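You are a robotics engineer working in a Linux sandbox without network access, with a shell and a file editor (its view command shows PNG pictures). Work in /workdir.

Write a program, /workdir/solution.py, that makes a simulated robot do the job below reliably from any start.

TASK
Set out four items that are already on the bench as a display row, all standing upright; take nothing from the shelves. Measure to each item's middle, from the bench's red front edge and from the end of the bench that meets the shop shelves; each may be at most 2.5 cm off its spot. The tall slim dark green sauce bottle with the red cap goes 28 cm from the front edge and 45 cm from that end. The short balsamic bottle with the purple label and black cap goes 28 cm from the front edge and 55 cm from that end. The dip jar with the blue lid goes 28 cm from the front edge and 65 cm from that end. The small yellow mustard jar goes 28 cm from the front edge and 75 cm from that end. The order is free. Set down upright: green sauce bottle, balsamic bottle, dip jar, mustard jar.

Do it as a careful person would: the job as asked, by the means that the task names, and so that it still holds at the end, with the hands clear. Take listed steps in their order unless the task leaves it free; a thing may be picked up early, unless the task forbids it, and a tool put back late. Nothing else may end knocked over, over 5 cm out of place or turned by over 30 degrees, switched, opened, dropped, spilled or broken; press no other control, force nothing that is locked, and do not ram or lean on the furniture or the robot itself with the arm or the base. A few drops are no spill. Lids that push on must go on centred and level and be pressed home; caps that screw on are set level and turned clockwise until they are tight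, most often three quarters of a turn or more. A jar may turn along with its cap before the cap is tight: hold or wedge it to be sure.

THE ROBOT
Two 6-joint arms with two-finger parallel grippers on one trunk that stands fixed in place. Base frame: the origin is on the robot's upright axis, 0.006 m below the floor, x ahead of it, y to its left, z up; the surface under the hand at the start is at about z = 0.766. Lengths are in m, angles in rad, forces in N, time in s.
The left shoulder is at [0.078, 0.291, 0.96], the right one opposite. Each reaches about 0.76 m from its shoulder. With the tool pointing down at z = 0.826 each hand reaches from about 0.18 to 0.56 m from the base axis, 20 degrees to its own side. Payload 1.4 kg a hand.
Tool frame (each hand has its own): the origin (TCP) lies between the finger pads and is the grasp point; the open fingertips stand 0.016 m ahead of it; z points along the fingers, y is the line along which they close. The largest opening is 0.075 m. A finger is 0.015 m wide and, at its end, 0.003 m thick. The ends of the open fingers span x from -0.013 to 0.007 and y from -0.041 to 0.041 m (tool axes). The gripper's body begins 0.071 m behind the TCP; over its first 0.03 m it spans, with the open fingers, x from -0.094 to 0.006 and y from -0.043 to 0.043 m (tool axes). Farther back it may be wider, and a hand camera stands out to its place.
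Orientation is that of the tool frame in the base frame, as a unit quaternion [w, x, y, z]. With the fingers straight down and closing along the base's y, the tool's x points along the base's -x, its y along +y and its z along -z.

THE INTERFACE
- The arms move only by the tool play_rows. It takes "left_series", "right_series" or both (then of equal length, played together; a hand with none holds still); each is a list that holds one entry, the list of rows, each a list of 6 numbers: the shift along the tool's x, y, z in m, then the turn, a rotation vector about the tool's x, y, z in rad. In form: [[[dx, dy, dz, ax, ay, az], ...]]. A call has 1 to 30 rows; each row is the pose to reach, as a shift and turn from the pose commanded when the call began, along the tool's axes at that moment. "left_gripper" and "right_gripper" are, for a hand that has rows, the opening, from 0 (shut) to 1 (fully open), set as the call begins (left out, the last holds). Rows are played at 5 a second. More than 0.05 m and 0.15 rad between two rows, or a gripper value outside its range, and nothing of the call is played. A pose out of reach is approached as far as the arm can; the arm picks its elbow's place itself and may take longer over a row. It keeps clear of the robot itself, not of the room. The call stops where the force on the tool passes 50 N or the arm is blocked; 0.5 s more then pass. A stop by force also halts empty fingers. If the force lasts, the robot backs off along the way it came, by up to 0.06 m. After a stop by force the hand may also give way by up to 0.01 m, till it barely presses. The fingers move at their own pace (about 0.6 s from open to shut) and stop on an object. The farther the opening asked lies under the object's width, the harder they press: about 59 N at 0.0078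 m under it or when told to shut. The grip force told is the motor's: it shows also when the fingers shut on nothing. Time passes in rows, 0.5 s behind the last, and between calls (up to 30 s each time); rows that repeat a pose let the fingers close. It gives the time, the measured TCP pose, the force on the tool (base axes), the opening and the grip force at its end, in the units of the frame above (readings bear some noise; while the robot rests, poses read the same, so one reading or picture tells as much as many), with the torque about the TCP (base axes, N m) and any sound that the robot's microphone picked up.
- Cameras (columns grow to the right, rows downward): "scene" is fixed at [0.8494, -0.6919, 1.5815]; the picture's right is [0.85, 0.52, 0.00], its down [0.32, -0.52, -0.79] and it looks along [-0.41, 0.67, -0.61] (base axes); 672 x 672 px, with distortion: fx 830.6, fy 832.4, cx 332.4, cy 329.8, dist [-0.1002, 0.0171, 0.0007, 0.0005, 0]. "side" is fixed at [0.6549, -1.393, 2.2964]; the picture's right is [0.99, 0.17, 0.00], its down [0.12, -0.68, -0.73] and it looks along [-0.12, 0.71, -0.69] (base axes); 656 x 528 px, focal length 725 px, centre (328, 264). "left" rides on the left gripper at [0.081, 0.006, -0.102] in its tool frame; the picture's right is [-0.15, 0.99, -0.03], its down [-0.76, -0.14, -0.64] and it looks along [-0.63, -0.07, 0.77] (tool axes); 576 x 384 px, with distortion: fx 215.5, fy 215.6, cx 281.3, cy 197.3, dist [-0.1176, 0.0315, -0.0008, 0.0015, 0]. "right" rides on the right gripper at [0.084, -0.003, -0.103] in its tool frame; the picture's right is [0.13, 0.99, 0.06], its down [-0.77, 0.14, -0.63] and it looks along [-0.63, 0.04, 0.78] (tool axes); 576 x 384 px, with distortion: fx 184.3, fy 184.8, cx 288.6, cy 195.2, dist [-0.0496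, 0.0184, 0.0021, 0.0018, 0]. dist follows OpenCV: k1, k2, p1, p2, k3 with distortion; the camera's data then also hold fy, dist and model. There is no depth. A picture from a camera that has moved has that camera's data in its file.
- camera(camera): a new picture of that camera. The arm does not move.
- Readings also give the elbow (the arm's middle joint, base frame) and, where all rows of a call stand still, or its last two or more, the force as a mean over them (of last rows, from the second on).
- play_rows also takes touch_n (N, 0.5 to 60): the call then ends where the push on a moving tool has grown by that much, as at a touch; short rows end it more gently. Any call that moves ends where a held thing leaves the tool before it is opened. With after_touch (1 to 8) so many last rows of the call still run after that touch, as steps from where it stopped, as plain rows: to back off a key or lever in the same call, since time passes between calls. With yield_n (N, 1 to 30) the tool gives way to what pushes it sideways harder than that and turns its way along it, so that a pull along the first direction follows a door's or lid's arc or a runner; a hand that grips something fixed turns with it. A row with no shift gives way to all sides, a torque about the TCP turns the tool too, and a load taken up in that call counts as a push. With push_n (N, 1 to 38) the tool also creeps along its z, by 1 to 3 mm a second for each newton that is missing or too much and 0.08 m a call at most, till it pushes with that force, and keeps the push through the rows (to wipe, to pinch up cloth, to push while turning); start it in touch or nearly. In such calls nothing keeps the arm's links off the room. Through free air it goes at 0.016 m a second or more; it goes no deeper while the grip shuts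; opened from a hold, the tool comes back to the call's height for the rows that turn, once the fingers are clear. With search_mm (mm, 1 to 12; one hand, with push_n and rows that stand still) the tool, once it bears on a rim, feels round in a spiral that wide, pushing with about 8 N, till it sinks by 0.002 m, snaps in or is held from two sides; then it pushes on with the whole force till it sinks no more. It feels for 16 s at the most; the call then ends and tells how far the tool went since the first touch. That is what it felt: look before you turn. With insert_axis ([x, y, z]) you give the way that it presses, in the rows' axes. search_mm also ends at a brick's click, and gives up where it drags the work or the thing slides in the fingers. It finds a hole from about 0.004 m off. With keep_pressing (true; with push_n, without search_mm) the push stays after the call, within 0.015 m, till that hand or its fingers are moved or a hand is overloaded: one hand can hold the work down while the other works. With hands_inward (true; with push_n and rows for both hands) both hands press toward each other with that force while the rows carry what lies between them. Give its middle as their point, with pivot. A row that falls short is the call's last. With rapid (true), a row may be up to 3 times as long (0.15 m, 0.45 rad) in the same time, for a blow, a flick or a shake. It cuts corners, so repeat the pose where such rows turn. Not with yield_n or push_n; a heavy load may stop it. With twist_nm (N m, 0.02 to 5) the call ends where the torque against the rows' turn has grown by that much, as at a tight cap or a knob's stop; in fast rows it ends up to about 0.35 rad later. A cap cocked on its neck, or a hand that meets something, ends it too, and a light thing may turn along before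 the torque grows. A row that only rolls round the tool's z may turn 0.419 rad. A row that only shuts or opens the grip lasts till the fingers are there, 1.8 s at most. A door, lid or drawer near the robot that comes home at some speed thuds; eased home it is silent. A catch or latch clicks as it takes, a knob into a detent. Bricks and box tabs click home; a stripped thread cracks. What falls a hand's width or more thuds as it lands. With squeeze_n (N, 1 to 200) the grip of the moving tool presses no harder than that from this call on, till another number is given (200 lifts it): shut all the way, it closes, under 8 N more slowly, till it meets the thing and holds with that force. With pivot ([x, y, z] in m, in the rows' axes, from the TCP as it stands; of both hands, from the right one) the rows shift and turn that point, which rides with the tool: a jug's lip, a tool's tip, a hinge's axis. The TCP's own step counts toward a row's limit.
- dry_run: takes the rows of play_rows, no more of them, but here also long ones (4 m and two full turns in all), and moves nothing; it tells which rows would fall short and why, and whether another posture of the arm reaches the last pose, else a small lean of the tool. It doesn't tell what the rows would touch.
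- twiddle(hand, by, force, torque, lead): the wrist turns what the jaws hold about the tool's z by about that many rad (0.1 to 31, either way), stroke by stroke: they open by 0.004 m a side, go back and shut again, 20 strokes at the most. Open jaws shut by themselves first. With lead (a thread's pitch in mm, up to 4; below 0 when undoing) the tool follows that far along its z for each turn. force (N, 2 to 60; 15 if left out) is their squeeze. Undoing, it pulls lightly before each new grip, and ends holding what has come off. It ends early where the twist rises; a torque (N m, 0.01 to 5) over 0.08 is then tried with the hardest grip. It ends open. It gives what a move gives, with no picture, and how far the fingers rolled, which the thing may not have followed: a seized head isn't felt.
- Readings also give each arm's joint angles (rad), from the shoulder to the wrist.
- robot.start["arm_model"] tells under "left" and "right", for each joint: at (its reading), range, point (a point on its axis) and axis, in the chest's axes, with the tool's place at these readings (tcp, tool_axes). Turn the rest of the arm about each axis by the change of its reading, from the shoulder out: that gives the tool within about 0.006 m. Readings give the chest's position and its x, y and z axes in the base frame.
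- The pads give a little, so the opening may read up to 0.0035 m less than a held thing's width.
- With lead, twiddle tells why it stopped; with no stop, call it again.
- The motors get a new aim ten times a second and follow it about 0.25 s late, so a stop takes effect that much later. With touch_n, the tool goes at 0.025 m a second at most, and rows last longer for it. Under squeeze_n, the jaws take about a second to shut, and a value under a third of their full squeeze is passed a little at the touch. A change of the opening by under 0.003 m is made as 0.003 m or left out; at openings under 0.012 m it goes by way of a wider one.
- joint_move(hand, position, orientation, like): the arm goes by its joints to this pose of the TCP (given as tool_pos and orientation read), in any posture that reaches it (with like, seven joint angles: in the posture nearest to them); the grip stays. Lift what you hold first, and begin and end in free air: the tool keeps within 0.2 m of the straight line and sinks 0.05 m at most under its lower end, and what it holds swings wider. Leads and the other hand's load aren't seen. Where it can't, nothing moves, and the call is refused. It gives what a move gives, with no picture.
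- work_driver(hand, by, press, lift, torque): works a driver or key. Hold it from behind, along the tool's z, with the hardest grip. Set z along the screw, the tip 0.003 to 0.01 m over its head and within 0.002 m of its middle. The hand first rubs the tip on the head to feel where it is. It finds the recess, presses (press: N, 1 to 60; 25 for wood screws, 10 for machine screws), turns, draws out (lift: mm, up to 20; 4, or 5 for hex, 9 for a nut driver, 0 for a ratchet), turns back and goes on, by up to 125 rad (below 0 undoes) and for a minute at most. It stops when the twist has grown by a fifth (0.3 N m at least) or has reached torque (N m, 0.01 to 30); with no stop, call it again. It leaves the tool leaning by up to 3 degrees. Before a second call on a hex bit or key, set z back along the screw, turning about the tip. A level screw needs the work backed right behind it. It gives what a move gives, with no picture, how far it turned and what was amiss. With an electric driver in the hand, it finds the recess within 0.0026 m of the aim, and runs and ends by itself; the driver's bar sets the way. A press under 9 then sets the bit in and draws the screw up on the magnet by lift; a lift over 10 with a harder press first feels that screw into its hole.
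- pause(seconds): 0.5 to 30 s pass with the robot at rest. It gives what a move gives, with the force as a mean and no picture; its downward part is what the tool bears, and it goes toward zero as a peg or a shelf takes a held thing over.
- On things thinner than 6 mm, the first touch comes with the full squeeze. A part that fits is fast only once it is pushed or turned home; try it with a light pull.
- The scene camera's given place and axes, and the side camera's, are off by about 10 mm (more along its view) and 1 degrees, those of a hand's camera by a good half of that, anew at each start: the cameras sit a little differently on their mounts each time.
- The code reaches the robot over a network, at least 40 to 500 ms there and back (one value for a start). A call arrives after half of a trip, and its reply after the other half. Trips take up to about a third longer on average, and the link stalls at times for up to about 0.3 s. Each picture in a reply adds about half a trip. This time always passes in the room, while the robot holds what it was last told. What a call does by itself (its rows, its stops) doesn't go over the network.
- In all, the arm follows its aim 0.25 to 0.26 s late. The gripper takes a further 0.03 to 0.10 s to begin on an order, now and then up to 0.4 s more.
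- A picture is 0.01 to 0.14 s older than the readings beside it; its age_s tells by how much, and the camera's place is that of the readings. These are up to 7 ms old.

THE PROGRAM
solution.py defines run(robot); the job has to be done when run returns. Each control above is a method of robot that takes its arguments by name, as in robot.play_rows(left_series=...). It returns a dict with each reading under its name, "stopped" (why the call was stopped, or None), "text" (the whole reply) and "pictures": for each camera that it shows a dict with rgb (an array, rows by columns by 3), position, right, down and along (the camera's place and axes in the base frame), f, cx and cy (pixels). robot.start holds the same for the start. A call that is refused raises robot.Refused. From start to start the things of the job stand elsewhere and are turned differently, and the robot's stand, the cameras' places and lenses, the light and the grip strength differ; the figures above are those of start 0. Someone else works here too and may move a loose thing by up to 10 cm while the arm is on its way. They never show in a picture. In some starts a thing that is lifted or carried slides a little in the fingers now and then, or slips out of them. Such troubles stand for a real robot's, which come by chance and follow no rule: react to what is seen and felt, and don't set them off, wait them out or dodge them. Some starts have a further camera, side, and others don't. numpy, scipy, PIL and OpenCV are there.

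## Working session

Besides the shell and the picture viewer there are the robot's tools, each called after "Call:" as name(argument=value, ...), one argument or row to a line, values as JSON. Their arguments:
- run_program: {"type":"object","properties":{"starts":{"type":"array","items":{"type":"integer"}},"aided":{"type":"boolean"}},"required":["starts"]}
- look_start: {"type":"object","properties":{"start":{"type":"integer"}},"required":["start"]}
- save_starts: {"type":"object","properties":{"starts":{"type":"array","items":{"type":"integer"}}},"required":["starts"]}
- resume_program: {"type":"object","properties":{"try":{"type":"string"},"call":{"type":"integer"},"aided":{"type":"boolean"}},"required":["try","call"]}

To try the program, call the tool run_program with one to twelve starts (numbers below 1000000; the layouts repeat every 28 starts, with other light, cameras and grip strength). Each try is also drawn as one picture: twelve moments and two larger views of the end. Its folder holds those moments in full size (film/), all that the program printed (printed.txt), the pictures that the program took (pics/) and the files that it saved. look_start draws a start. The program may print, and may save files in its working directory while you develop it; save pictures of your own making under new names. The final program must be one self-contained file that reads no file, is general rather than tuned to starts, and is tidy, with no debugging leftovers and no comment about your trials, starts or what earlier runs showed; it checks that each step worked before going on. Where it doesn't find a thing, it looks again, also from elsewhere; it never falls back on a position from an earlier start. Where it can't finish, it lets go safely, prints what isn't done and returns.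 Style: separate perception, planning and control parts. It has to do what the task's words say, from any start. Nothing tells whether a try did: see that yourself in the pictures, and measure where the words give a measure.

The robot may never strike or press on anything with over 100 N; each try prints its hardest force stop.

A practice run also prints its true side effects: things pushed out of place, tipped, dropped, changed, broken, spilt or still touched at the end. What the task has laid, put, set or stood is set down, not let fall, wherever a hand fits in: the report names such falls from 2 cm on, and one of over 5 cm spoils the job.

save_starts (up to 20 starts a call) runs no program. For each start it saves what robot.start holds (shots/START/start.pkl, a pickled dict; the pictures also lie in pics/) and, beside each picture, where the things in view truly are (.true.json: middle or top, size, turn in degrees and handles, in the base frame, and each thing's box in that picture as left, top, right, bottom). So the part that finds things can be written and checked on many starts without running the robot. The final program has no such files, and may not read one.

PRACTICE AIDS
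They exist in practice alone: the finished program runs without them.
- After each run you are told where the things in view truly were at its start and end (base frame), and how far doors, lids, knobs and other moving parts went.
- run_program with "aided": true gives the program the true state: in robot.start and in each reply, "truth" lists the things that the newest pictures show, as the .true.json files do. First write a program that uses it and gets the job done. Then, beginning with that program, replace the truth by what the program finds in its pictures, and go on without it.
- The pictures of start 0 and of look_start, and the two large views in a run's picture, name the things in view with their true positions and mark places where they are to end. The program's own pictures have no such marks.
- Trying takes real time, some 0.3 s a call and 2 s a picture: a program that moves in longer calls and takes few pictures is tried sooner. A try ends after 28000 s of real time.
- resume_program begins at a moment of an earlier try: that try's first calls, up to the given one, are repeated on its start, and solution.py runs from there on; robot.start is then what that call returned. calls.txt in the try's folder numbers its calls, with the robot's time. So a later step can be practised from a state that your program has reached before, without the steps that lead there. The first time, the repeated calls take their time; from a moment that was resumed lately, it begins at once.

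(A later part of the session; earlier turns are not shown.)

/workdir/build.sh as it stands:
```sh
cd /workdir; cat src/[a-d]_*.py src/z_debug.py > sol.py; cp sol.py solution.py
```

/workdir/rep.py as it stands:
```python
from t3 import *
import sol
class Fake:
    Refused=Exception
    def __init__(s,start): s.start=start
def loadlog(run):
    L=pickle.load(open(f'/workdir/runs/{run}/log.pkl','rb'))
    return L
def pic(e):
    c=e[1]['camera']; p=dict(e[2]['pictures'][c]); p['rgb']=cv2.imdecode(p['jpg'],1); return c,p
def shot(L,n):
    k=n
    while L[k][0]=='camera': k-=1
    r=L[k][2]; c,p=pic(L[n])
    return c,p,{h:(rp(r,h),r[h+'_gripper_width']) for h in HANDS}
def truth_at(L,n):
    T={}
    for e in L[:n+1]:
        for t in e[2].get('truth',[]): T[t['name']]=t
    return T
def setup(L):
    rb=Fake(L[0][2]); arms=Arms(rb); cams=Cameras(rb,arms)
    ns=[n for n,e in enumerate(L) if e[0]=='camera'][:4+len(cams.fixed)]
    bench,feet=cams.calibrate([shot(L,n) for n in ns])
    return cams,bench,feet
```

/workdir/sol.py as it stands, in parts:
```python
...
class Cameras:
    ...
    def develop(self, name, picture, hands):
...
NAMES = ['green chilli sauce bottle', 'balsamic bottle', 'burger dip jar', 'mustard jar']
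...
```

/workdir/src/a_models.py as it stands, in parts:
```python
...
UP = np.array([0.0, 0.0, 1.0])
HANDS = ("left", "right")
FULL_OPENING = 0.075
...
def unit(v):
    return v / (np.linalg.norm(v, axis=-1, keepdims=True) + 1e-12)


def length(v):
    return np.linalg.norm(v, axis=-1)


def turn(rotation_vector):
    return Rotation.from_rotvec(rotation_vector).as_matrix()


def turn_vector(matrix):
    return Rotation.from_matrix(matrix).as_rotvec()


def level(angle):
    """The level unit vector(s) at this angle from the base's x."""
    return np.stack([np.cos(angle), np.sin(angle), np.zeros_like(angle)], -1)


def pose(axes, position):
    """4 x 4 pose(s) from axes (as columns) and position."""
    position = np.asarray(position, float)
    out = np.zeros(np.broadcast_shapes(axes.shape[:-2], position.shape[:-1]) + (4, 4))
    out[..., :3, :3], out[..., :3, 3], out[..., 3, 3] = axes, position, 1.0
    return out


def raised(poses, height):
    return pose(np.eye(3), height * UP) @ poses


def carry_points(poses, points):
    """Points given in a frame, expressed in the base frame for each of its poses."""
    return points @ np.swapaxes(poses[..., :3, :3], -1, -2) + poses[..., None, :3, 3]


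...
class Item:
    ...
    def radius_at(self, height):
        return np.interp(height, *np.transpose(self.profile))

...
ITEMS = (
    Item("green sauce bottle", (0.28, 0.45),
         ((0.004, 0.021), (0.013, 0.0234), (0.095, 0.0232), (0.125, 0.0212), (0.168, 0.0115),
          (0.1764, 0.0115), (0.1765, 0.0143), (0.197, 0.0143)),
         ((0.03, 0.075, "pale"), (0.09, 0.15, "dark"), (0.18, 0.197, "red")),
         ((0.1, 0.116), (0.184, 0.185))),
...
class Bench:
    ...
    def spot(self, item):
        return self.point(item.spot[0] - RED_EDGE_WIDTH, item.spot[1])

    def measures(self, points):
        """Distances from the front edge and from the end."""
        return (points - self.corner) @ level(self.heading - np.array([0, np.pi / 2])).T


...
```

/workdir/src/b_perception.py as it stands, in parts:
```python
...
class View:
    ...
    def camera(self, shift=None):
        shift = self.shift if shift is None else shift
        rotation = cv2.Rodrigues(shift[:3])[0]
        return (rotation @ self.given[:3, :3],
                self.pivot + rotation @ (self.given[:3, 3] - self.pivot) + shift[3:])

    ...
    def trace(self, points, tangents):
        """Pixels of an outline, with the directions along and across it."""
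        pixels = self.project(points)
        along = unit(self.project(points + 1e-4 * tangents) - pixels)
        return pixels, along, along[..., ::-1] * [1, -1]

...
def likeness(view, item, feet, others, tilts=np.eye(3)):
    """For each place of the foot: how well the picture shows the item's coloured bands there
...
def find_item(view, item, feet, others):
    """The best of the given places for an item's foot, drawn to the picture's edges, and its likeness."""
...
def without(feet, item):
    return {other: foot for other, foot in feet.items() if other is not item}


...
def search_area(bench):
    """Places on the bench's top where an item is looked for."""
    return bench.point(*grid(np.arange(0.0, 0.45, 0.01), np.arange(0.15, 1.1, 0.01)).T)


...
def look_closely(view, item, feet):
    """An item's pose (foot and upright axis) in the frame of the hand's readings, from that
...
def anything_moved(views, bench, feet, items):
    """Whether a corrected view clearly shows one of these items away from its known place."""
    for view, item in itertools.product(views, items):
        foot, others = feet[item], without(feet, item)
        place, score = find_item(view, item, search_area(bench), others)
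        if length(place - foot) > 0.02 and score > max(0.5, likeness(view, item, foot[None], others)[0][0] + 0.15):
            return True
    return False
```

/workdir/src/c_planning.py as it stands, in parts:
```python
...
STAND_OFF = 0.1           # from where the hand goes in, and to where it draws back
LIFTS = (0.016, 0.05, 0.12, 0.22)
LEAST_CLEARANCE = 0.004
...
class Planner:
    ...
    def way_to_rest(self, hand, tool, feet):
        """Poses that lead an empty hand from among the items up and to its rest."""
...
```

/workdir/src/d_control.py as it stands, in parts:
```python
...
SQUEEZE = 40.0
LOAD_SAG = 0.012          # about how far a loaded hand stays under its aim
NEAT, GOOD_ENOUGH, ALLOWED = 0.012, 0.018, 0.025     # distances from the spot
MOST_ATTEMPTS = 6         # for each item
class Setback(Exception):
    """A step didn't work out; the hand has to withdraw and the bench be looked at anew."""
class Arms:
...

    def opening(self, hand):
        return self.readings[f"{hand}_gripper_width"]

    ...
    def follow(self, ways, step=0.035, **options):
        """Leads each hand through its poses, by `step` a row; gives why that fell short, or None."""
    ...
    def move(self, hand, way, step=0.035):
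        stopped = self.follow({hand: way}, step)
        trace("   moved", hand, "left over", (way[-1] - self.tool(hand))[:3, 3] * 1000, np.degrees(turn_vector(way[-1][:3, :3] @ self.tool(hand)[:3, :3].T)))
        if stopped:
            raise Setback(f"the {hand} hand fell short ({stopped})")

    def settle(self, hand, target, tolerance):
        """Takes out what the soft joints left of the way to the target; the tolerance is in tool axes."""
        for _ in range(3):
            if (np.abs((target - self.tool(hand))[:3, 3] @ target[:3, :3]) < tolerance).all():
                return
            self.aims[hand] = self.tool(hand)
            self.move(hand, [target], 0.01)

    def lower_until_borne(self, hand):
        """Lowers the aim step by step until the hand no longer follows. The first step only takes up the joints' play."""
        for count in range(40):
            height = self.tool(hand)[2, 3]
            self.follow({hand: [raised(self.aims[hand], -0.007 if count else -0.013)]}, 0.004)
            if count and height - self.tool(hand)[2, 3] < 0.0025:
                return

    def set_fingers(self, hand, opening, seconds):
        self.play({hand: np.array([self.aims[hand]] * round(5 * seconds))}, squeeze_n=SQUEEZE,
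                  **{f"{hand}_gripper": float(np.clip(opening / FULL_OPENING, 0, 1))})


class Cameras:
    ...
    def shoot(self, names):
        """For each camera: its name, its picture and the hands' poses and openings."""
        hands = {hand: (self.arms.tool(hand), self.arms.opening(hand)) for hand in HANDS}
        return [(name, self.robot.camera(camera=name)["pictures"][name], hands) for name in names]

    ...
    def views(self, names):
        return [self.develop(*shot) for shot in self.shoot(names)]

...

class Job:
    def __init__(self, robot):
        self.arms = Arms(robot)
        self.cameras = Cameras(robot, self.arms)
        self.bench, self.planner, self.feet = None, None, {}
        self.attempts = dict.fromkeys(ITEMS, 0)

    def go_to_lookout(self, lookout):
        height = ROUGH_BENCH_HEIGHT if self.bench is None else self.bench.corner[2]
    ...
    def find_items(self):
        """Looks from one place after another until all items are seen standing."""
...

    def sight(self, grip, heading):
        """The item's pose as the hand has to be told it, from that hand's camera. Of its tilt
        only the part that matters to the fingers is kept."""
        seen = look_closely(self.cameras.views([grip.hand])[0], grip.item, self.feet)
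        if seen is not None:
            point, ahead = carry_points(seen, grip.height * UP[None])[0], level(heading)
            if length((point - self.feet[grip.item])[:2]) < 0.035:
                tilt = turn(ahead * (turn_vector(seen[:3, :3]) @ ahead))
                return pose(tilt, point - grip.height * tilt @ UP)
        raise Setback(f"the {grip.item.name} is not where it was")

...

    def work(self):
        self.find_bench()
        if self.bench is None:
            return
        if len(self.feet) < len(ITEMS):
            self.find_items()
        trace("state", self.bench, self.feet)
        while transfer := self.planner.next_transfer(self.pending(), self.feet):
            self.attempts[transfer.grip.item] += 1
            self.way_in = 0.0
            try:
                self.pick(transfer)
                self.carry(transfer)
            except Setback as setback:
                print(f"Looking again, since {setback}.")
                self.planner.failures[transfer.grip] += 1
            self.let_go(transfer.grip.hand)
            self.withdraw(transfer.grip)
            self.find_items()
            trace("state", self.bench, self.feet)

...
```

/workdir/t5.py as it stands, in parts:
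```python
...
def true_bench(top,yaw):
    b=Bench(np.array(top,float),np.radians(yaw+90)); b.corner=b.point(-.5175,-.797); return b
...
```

```bash
cd /workdir && ls runs/007_start4 runs/007_start4/film && cat runs/007_start4/printed.txt && tail -5 runs/007_start4/calls.txt && cat > score.py <<'EOF'
from rep import *
from t5 import true_bench
for run in sys.argv[1:]:
    run=run.rstrip('/').split('/')[-1]
    L=loadlog(run); T=truth_at(L,len(L)); b=T.get('stocking bench')
    if not b: print(run,'no bench'); continue
    B=true_bench(b['top'],b['yaw'])
    print(run,len(L)-1,*[(1000*(B.measures(np.array(T[n]['centre']))-B.measures(B.spot(it)))).round().astype(int) for it,n in zip(ITEMS,NAMES)],[T[n]['tilt'] for n in NAMES])
EOF
python score.py runs/007*; grep -n -E "STOP|PRINT Look|reach" runs/007*/trace.txt | cut -c1-300; grep -E "state|plan" runs/007_start2/trace.txt runs/007_start4/trace.txt | cut -c1-250
```

```text
runs/007_start4:
calls.txt
film
film.png
log.pkl
pics
printed.txt
solution.py
trace.txt

runs/007_start4/film:
00_0s.png
01_17s.png
02_35s.png
03_50s.png
04_67s.png
05_78s.png
06_97s.png
07_110s.png
08_137s.png
09_152s.png
10_165s.png
11_187s.png
Looking again, since something was moved.
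Done: the green sauce bottle stands 1.1 cm from its spot.
Done: the balsamic bottle stands 0.2 cm from its spot.
Done: the dip jar stands 0.3 cm from its spot.
Done: the mustard jar stands 0.6 cm from its spot.
131 185.8 s play_rows
132 185.9 s camera
133 186.1 s camera
134 186.3 s camera
135 186.4 s camera
007_start1 129 [-8  1] [  0 -11] [1 2] [ 6 -2] [0, 0, 0, 0]
007_start2 156 [-9  8] [-8  0] [-10   2] [ 1 -4] [0, 0, 0, 0]
007_start3 124 [-6 -4] [  1 -11] [3 3] [-5 -4] [0, 0, 0, 0]
007_start4 135 [ -6 -16] [  1 -10] [ -1 -11] [-1 -4] [0, 0, 0, 0]
007_start5 124 [-3 -1] [-8 -7] [-9 -8] [-5 -8] [0, 0, 0, 0]
007_start6 127 [-6 -1] [-2 -9] [-2 -1] [ 2 -3] [0, 0, 0, 0]
runs/007_start4/trace.txt:171:PRINT Looking again, since something was moved.
runs/007_start2/trace.txt:state [0.263 0.671 0.762] -3.440 [0.412 0.103] [0.379 0.21 ] [ 0.339 -0.172] [ 0.336 -0.05 ] bench [0.183 0.558] [0.144 0.453] [0.127 0.837] [0.117 0.715]
runs/007_start2/trace.txt:plan green sauce bottle 0.016 2.468 ('right', np.float64(65.0), np.float64(0.11408877297196678), array([28.903, 31.526, 68.527]), array([0.183, 0.558, 0.23 , 0.544, 0.272, 0.45 ]))
runs/007_start2/trace.txt:state [0.263 0.671 0.762] -3.440 [0.5   0.193] [0.379 0.21 ] [ 0.339 -0.172] [ 0.336 -0.049] bench [0.265 0.463] [0.144 0.453] [0.127 0.837] [0.117 0.715]
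runs/007_start2/trace.txt:plan green sauce bottle 0.016 1.151 ('right', np.float64(65.0), np.float64(0.11408877297196678), array([68.312, 68.419, 68.527]), array([0.265, 0.463, 0.269, 0.456, 0.272, 0.45 ]))
runs/007_start2/trace.txt:state [0.263 0.671 0.762] -3.440 [0.501 0.197] [0.379 0.21 ] [ 0.339 -0.172] [ 0.336 -0.049] bench [0.266 0.46 ] [0.144 0.453] [0.127 0.837] [0.116 0.715]
runs/007_start2/trace.txt:plan balsamic bottle 0.016 3.164 ('right', np.float64(55.0), np.float64(0.07230862590457691), array([67.983, 99.684, 62.63 ]), array([0.144, 0.453, 0.128, 0.506, 0.272, 0.55 ]))
runs/007_start2/trace.txt:state [0.263 0.671 0.762] -3.440 [0.501 0.196] [0.495 0.105] [ 0.339 -0.172] [ 0.336 -0.049] bench [0.266 0.46 ] [0.266 0.552] [0.127 0.837] [0.116 0.715]
runs/007_start2/trace.txt:plan dip jar 0.016 2.821 ('right', np.float64(45.0), np.float64(0.06591774900609143), array([54.744, 49.943, 45.141]), array([0.127, 0.837, 0.242, 0.781, 0.272, 0.65 ]))
runs/007_start2/trace.txt:state [0.263 0.671 0.762] -3.440 [0.501 0.196] [0.495 0.105] [0.486 0.001] [ 0.336 -0.049] bench [0.266 0.46 ] [0.266 0.552] [0.263 0.655] [0.116 0.715]
runs/007_start2/trace.txt:plan mustard jar 0.016 3.315 ('right', np.float64(45.0), 0.046, array([62.273, 58.985, 55.697]), array([0.116, 0.715, 0.154, 0.735, 0.272, 0.75 ]))
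runs/007_start2/trace.txt:state [0.263 0.671 0.762] -3.440 [0.501 0.196] [0.495 0.105] [0.486 0.001] [ 0.491 -0.092] bench [0.266 0.46 ] [0.266 0.552] [0.263 0.655] [0.274 0.749]
runs/007_start4/trace.txt:state [0.271 0.651 0.752] 1.770 [0.408 0.037] [0.417 0.17 ] [ 0.489 -0.165] [ 0.479 -0.073] bench [0.118 0.618] [0.131 0.485] [0.193 0.823] [0.186 0.73 ]
runs/007_start4/trace.txt:plan balsamic bottle 0.016 1.303 ('left', np.float64(45.0), np.float64(0.08211774900609145), array([-19.98 , -20.418, -20.856]), array([0.131, 0.485, 0.202, 0.518, 0.272, 0.55 ]))
runs/007_start4/trace.txt:state [0.271 0.651 0.752] 1.770 [0.408 0.037] [0.561 0.111] [ 0.489 -0.165] [ 0.479 -0.073] bench [0.118 0.618] [0.274 0.548] [0.193 0.822] [0.186 0.73 ]
runs/007_start4/trace.txt:plan green sauce bottle 0.016 2.510 ('left', np.float64(65.0), np.float64(0.11408877297196678), array([-37.09 , -23.705, -10.319]), array([0.118, 0.618, 0.237, 0.455, 0.272, 0.45 ]))
runs/007_start4/trace.txt:state [0.271 0.651 0.752] 1.770 [0.55  0.219] [0.561 0.111] [ 0.489 -0.165] [ 0.479 -0.073] bench [0.265 0.441] [0.273 0.549] [0.192 0.822] [0.186 0.73 ]
runs/007_start4/trace.txt:plan dip jar 0.016 11.820 ('right', np.float64(35.0), np.float64(0.06596921191630917), array([57.486,  0.182, 11.633]), array([0.192, 0.822, 0.27 , 0.817, 0.272, 0.65 ]))
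runs/007_start4/trace.txt:state [0.271 0.651 0.752] 1.770 [0.55  0.219] [0.561 0.111] [0.563 0.013] [ 0.479 -0.074] bench [0.265 0.44 ] [0.274 0.548] [0.272 0.646] [0.186 0.731]
runs/007_start4/trace.txt:plan mustard jar 0.016 2.043 ('right', np.float64(45.0), 0.046, array([28.395, 35.458, 42.521]), array([0.186, 0.731, 0.189, 0.739, 0.272, 0.75 ]))
runs/007_start4/trace.txt:state [0.271 0.651 0.752] 1.770 [0.55  0.219] [0.561 0.111] [0.563 0.013] [ 0.479 -0.074] bench [0.265 0.441] [0.274 0.548] [0.272 0.646] [0.186 0.731]
runs/007_start4/trace.txt:plan mustard jar 0.016 2.048 ('right', np.float64(45.0), 0.046, array([28.394, 35.457, 42.521]), array([0.186, 0.731, 0.189, 0.739, 0.272, 0.75 ]))
runs/007_start4/trace.txt:state [0.271 0.651 0.752] 1.770 [0.55  0.219] [0.561 0.111] [0.563 0.013] [ 0.566 -0.096] bench [0.265 0.441] [0.273 0.548] [0.272 0.647] [0.272 0.756]
```

View /workdir/runs/007_start4/film.png

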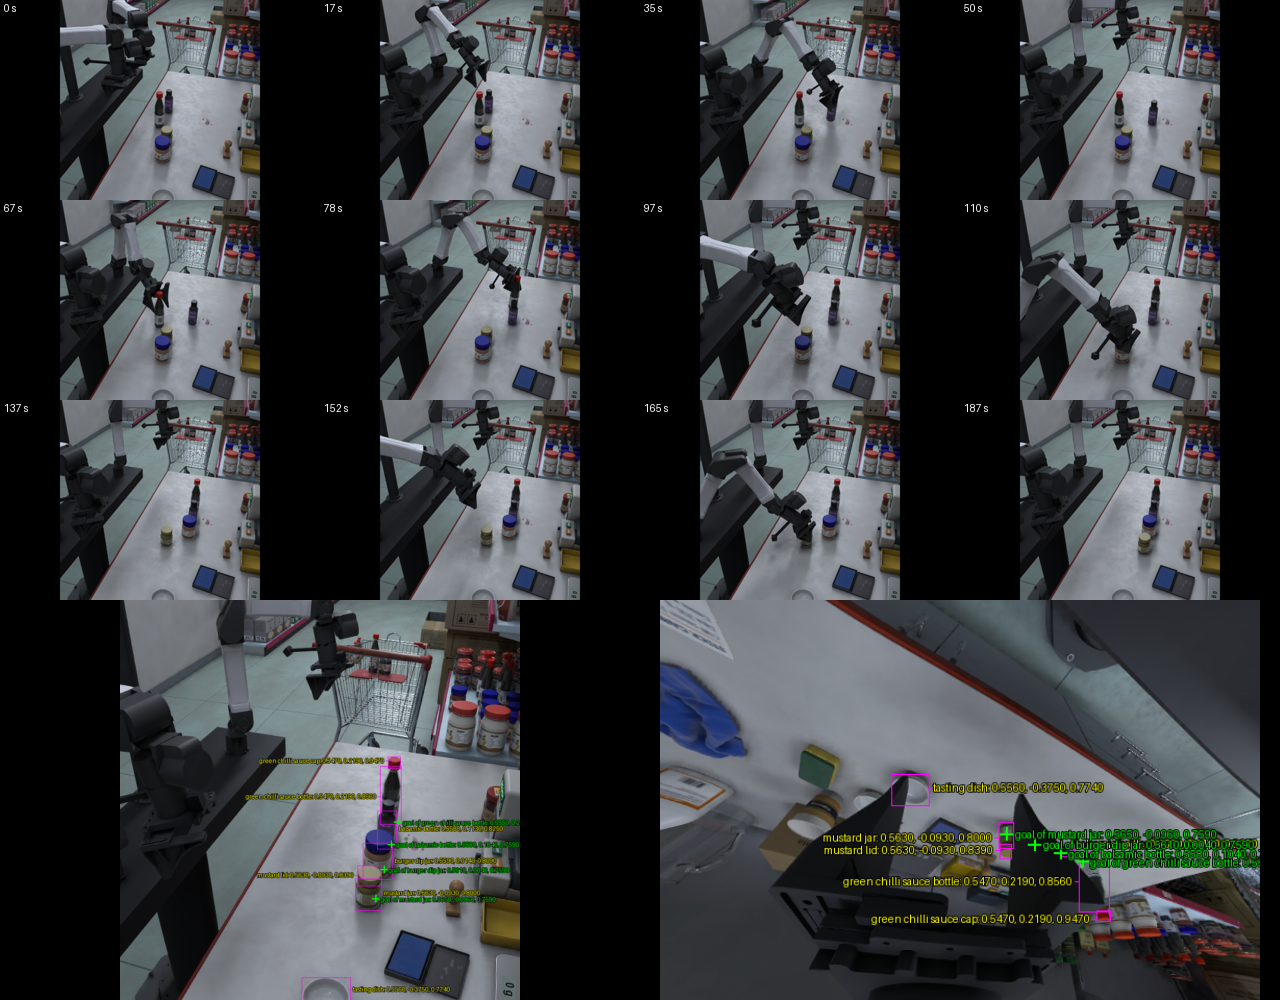

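```bash
cd /workdir && sed -n 62,112p runs/007_start4/trace.txt | cut -c1-170; sed -n 162,172p runs/007_start4/trace.txt | cut -c1-170; python - <<'EOF'
from rep import *
L=loadlog('007_start4'); cams,bench,feet=setup(L)
for n in range(96,112):
    if L[n][0]=='camera' and L[n][1]['camera'] not in HANDS:
        T=truth_at(L,n); ft={it:np.array([*T[a]['centre'][:2],bench.corner[2]])+[.003,-.001,0] for it,a in zip(ITEMS,NAMES)}
        s=shot(L,n); v=cams.develop(*s)
        out=''
        for it in ITEMS:
            p,sc=find_item(v,it,search_area(bench),without(ft,it)); l=likeness(v,it,ft[it][None],without(ft,it))
            out+=' | %s %.2f at known %.2f seen %.2f'%((1000*(p-ft[it])[:2]).round(),sc,l[0][0],l[1][0])
        print(n,s[0],out)
EOF
```

```text
#38 camera scene
#39 camera side
state [0.271 0.651 0.752] 1.770 [0.408 0.037] [0.561 0.111] [ 0.489 -0.165] [ 0.479 -0.073] bench [0.118 0.618] [0.274 0.548] [0.193 0.822] [0.186 0.73 ]
plan green sauce bottle 0.016 2.510 ('left', np.float64(65.0), np.float64(0.11408877297196678), array([-37.09 , -23.705, -10.319]), array([0.118, 0.618, 0.237, 0.455, 0.2
way 0.052
#40 t 56.500 {} left 12 [0.3582, 0.0779, 1.048] F [1.0, 0.5, 2.4] w 0.0749 0.1 
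   moved left left over [-1.653 -2.116 -3.973] [0.494 0.37  0.318]
#41 camera scene
#42 camera side
#43 t 60.000 {} left 6 [0.3613, 0.0749, 0.9489] F [-0.3, 1.4, 2.2] w 0.0749 0.0 
   moved left left over [-4.753  0.884 -6.344] [0.494 0.37  0.318]
#44 camera scene
#45 camera side
#46 camera left
close green sauce bottle colours 0.923 edges 0.486 [-2.44  -0.824] [14.622 -9.508 -3.324]
#47 t 64.300 {} left 6 [0.3995, 0.0493, 0.9029] F [-2.3, 1.4, 0.1] w 0.0749 0.1 
   moved left left over [-0.957 -2.022 -1.636] [-0.08   0.481  0.301]
#48 camera left
close green sauce bottle colours 0.781 edges 0.447 [-2.465 -1.226] [10.857 -3.689 -0.467]
#49 t 67.000 {} left 6 [0.4169, 0.036, 0.8674] F [-2.9, 1.5, 1.3] w 0.0749 0.1 
   moved left left over [ 0.211 -0.524 -2.086] [ 0.229 -0.045  0.268]
#50 t 69.800 {'squeeze_n': 40.0, 'left_gripper': 0.0} left 6 [0.4179, 0.0351, 0.8671] F [-1.95, 1.37, 1.34] w 0.0454 35.3 
#51 camera scene
#52 camera side
   expect [566.428 212.414 867.1  ]
#53 t 72.700 {} left 5 [0.4064, 0.0428, 0.8687] F [-0.4, 0.5, -5.3] w 0.0454 35.8 
      TRUE green chilli sauce bottle [0.394, 0.047, 0.857] tilt 5 foot 0.757 cap [0.4, 0.043, 0.947]
   moved left left over [10.711 -7.324 24.614] [-2.545 -3.614  0.346]
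#54 t 77.900 {} left 23 [0.5559, 0.2142, 0.8874] F [-4.2, 0.8, -1.9] w 0.0454 35.4 
      TRUE green chilli sauce bottle [0.541, 0.217, 0.876] tilt 4 foot 0.777 cap [0.548, 0.217, 0.967]
   moved left left over [ 9.654 -1.806 16.314] [-0.449 -3.501  0.271]
#55 camera left
#56 camera scene
#57 t 79.800 {} left 5 [0.557, 0.213, 0.8763] F [-0.9, 0.6, -1.0] w 0.0454 35.4 
      TRUE green chilli sauce bottle [0.543, 0.216, 0.865] tilt 4 foot 0.766 cap [0.549, 0.215, 0.956]
#58 t 81.000 {} left 3 [0.5575, 0.2134, 0.8692] F [0.8, 0.5, -0.3] w 0.0454 35.5 
      TRUE green chilli sauce bottle [0.543, 0.216, 0.858] tilt 4 foot 0.759 cap [0.55, 0.215, 0.949]
#59 t 82.200 {} left 3 [0.5605, 0.2127, 0.8676] F [1.0, 0.7, 0.2] w 0.0454 35.6 
      TRUE green chilli sauce bottle [0.547, 0.215, 0.856] tilt 3 foot 0.758 cap [0.552, 0.215, 0.947]
#60 t 83.600 {'squeeze_n': 40.0, 'left_gripper': 0.69} left 3 [0.5669, 0.212, 0.876] F [0.4, 0.14, 0.75] w 0.0515 0.1 
      TRUE green chilli sauce bottle [0.547, 0.219, 0.856] tilt 0 foot 0.759 cap [0.547, 0.219, 0.947]
#61 t 85.000 {'squeeze_n': 40.0, 'left_gripper': 1.0} left 3 [0.5675, 0.2114, 0.8768] F [0.65, 0.21, 0.67] w 0.0749 0.0 
#62 t 87.600 {} left 10 [0.5103, 0.2227, 0.9565] F [3.1, -1.3, -1.7] w 0.0749 0.1 
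way 0.045
#63 t 91.100 {} left 14 [0.2743, 0.4489, 1.02] F [-0.6, -2.0, -1.2] w 0.0749 0.0 
#64 camera left
#65 camera right
#66 camera scene
#67 camera side
state [0.271 0.651 0.752] 1.770 [0.55  0.219] [0.561 0.111] [ 0.489 -0.165] [ 0.479 -0.073] bench [0.265 0.441] [0.273 0.549] [0.192 0.822] [0.186 0.73 ]
plan dip jar 0.016 11.820 ('right', np.float64(35.0), np.float64(0.06596921191630917), array([57.486,  0.182, 11.633]), array([0.192, 0.822, 0.27 , 0.817, 0.272, 0.65 ]))
#97 camera scene
#98 camera side
state [0.271 0.651 0.752] 1.770 [0.55  0.219] [0.561 0.111] [0.563 0.013] [ 0.479 -0.074] bench [0.265 0.44 ] [0.274 0.548] [0.272 0.646] [0.186 0.731]
plan mustard jar 0.016 2.043 ('right', np.float64(45.0), 0.046, array([28.395, 35.458, 42.521]), array([0.186, 0.731, 0.189, 0.739, 0.272, 0.75 ]))
way 0.030
#99 t 142.400 {} right 10 [0.42, -0.1029, 0.9942] F [-2.0, -1.7, -1.7] w 0.0749 0.1 
   moved right left over [ 2.388 -1.207  5.926] [ 0.8   -0.559  0.204]
#100 camera scene
#101 camera side
PRINT Looking again, since something was moved.
way 0.041
97 scene  | [1. 0.] 0.62 at known 0.61 seen 0.73 | [-3. 14.] 0.69 at known 0.45 seen 0.65 | [-0. -1.] 0.61 at known 0.56 seen 1.00 | [-0. -2.] 0.68 at known 0.68 seen 1.00
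98 side  | [-0.  1.] 0.78 at known 0.78 seen 1.00 | [ 0. -0.] 0.59 at known 0.59 seen 1.00 | [1. 1.] 0.49 at known 0.47 seen 1.00 | [ 1. -1.] 0.85 at known 0.85 seen 1.00
100 scene  | [1. 0.] 0.62 at known 0.61 seen 0.73 | [-3. 14.] 0.69 at known 0.44 seen 0.65 | [-0. -1.] 0.61 at known 0.57 seen 1.00 | [-0. -2.] 0.66 at known 0.66 seen 1.00
101 side  | [-0.  1.] 0.78 at known 0.77 seen 1.00 | [-0. -1.] 0.59 at known 0.59 seen 1.00 | [1. 1.] 0.50 at known 0.48 seen 1.00 | [ 1. -1.] 0.88 at known 0.90 seen 1.00
105 scene  | [1. 0.] 0.62 at known 0.61 seen 0.73 | [-3. 14.] 0.68 at known 0.44 seen 0.65 | [-0. -1.] 0.61 at known 0.56 seen 1.00 | [-0. -2.] 0.67 at known 0.67 seen 1.00
106 side  | [-0.  1.] 0.78 at known 0.77 seen 1.00 | [-0. -1.] 0.59 at known 0.59 seen 1.00 | [1. 1.] 0.50 at known 0.49 seen 1.00 | [ 1. -1.] 0.85 at known 0.86 seen 1.00
108 scene  | [1. 0.] 0.62 at known 0.61 seen 0.73 | [-3. 14.] 0.69 at known 0.45 seen 0.65 | [-0. -1.] 0.61 at known 0.56 seen 1.00 | [-0. -2.] 0.67 at known 0.67 seen 1.00
109 side  | [-0.  1.] 0.78 at known 0.78 seen 1.00 | [ 0. -0.] 0.58 at known 0.58 seen 1.00 | [1. 1.] 0.50 at known 0.48 seen 1.00 | [ 1. -1.] 0.87 at known 0.89 seen 1.00
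111 scene  | [1. 0.] 0.62 at known 0.61 seen 0.73 | [-3. 14.] 0.69 at known 0.44 seen 0.65 | [-0. -1.] 0.61 at known 0.56 seen 1.00 | [-1. -2.] 0.67 at known 0.67 seen 1.00
```

```bash
cd /workdir && python - <<'EOF'
p='src/d_control.py'; s=open(p).read()
s=s.replace("LOAD_SAG = 0.012          # about how far a loaded hand stays under its aim\n","")
a=s.index('    def lower_until_borne'); b=s.index('    def set_fingers')
s=s[:a]+s[b:]
s=s.replace('''    def opening(self, hand):''','''    def height(self, hand):
        return self.readings[f"{hand}_tool_pos"][2]

    def opening(self, hand):''')
a=s.index('    def sight(self, grip, heading)'); b=s.index('    def work(self)')
s=s[:a]+s[b:]
a=s.index('            self.way_in = 0.0'); b=s.index('            self.find_items()\n            trace')
s=s[:a]+'''            if not Handling(self, transfer).perform():
                self.planner.failures[transfer.grip] += 1
'''+s[b:]
s=s.replace('class Job:','''class Handling:
    """Carries out one transfer, from the hand's rest back to it."""

    def __init__(self, job, transfer):
        self.arms, self.cameras, self.planner = job.arms, job.cameras, job.planner
        self.bench, self.feet = job.bench, dict(job.feet)
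        self.transfer, self.grip = transfer, transfer.grip
        self.item, self.hand = self.grip.item, self.grip.hand
        self.way_in = 0.0        # how far the hand has gone in among the items
        self.gripped = None      # the tool's pose and aim when the fingers had shut
        self.landing = None      # the tool's pose with the item on its new place, once it is over it

    def perform(self):
        """Gives whether all went as planned."""
        done = False
        try:
            self.approach()
            self.pick()
            self.lift()
            self.carry()
            done = True
        except Setback as setback:
            print(f"Looking again, since {setback}.")
        self.let_go()
        self.withdraw()
        return done

    def check_nothing_moved(self, items):
        if anything_moved(self.cameras.views(self.cameras.fixed), self.bench, self.feet, items):
            raise Setback("something seems to have moved")

    def check_hold(self):
        if abs(self.arms.opening(self.hand) - 2 * self.item.radius_at(self.grip.height)) > 0.008:
            raise Setback(f"the fingers don't hold the {self.item.name}")

    def sight(self, *backs):
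        """The tool's poses so far back from the grip, by the hand's own camera. Of the item's
        apparent tilt only the part that matters to the fingers is kept."""
        seen = look_closely(self.cameras.views([self.hand])[0], self.item, self.feet)
        if seen is not None:
            heading, to_grip = self.transfer.headings[0], self.grip.height * UP
            point, ahead = carry_points(seen, to_grip[None])[0], level(heading)
            if length((point - self.feet[self.item])[:2]) < 0.035:
                tilt = turn(ahead * (turn_vector(seen[:3, :3]) @ ahead))
                return pose(tilt, point) @ self.grip.tool(-to_grip, heading, backs)
        raise Setback(f"the {self.item.name} is not where it was")

    def approach(self):
        near = self.grip.tool(self.transfer.feet[0], self.transfer.headings[0], STAND_OFF)
        above = self.planner.way_to_rest(self.hand, near, self.feet)[1]
        self.arms.move(self.hand, [above])
        self.arms.settle(self.hand, above, 0.012)
        self.check_nothing_moved(self.feet)
        self.arms.move(self.hand, [near], 0.025)
        self.check_nothing_moved(self.feet)

    def pick(self):
        """Goes in by two stages, looking before each, and grips the item."""
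        arms, hand = self.arms, self.hand
        halfway = self.sight(STAND_OFF / 2)
        self.way_in = STAND_OFF / 2
        arms.move(hand, halfway, 0.015)
        halfway, target = self.sight(STAND_OFF / 2 - 0.003, 0.0)
        arms.settle(hand, halfway, (0.008, 0.002, 0.01))
        self.way_in = STAND_OFF
        arms.move(hand, [target], 0.01)
        arms.settle(hand, target, (0.004, 0.0025, 0.004))
        arms.set_fingers(hand, 0.0, 1.2)
        self.gripped = arms.tool(hand), arms.aims[hand]
        self.check_hold()
        self.check_nothing_moved(without(self.feet, self.item))

    def lift(self):
        """Takes up the item's weight bit by bit, making up for how it bends the arm, till the item is clear."""
        arms, hand = self.arms, self.hand
        target = raised(self.gripped[0], LIFTS[0])
        for _ in range(10):
            short = target[2, 3] - arms.height(hand)
            if short < 0.003:
                return
            step = raised(target, min(0.012 - short, 0)) @ np.linalg.inv(arms.tool(hand))
            arms.move(hand, [step @ arms.aims[hand]], 0.007)
            self.check_hold()
        raise Setback(f"the {self.item.name} doesn't come up")

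    def carry(self):
        arms, hand, transfer = self.arms, self.hand, self.transfer
        places = pose(turn(transfer.headings[:, None] * UP), transfer.feet)
        moves = places @ np.linalg.inv(places[0])
        arms.move(hand, raised(moves @ arms.aims[hand], transfer.lift - LIFTS[0]), 0.012)
        self.landing = moves[-1] @ self.gripped[0]
        trace("   expect", self.landing[:3, 3] * 1000)
        self.cameras.shoot([hand, "scene"])
        self.check_hold()

    def set_down(self):
        """Lowers the item and hands its weight over to the bench, till the hand follows its aim no farther."""
        arms, hand = self.arms, self.hand
        tool, aim = self.gripped
        drop = tool[2, 3] - arms.height(hand)
        landing = raised(arms.tool(hand), drop) if self.landing is None else self.landing
        unloaded = landing @ np.linalg.inv(tool) @ aim
        arms.follow({hand: [raised(arms.aims[hand], drop)]}, 0.005)
        for count in range(12):
            height = arms.height(hand)
            rise = min(height - landing[2, 3], (arms.aims[hand] - unloaded)[2, 3]) - 0.004
            arms.follow({hand: [raised(unloaded, rise)]}, 0.004)
            if count and height - arms.height(hand) < 0.0015:
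                return

    def let_go(self):
        """Sets down what the fingers hold, if anything, and opens them gently."""
        arms, hand = self.arms, self.hand
        if self.gripped and arms.opening(hand) > 0.01:
            self.set_down()
            arms.set_fingers(hand, arms.opening(hand) + 0.006, 0.6)
            arms.set_fingers(hand, FULL_OPENING, 0.6)

    def withdraw(self):
        """Draws the hand back as far as it went in among the items, and takes it to its rest."""
        arms, hand = self.arms, self.hand
        if self.gripped:
            self.feet[self.item] = np.append(arms.tool(hand)[:2, 3], self.bench.corner[2])
        if self.way_in:
            inside, outside = self.grip.tool(np.zeros(3), 0.0, (0.0, self.way_in))
            arms.follow({hand: [arms.aims[hand] @ np.linalg.inv(inside) @ outside]}, 0.012)
        arms.follow({hand: self.planner.way_to_rest(hand, arms.aims[hand], self.feet)[1:]})


class Job:''')
open(p,'w').write(s)

p='src/b_perception.py'; s=open(p).read()
s=s.replace('''        if length(place - foot) > 0.02 and score > max(0.5, likeness(view, item, foot[None], others)[0][0] + 0.15):
            return True''','''        away = length(place - foot) > 0.035 or abs((place - foot) @ unit(np.cross(UP, view.eye - foot))) > 0.012
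        if away and score > max(0.45, likeness(view, item, foot[None], others)[0][0] + 0.15):
            trace("moved?", item.name, place - foot, score, likeness(view, item, foot[None], others))
            return True''')
open(p,'w').write(s)
p='src/c_planning.py'; s=open(p).read()
s=s.replace("LIFTS = (0.016,","LIFTS = (0.012,")
open(p,'w').write(s)
EOF
sh build.sh; python -c "import sol"
```

```text
(no output)
```

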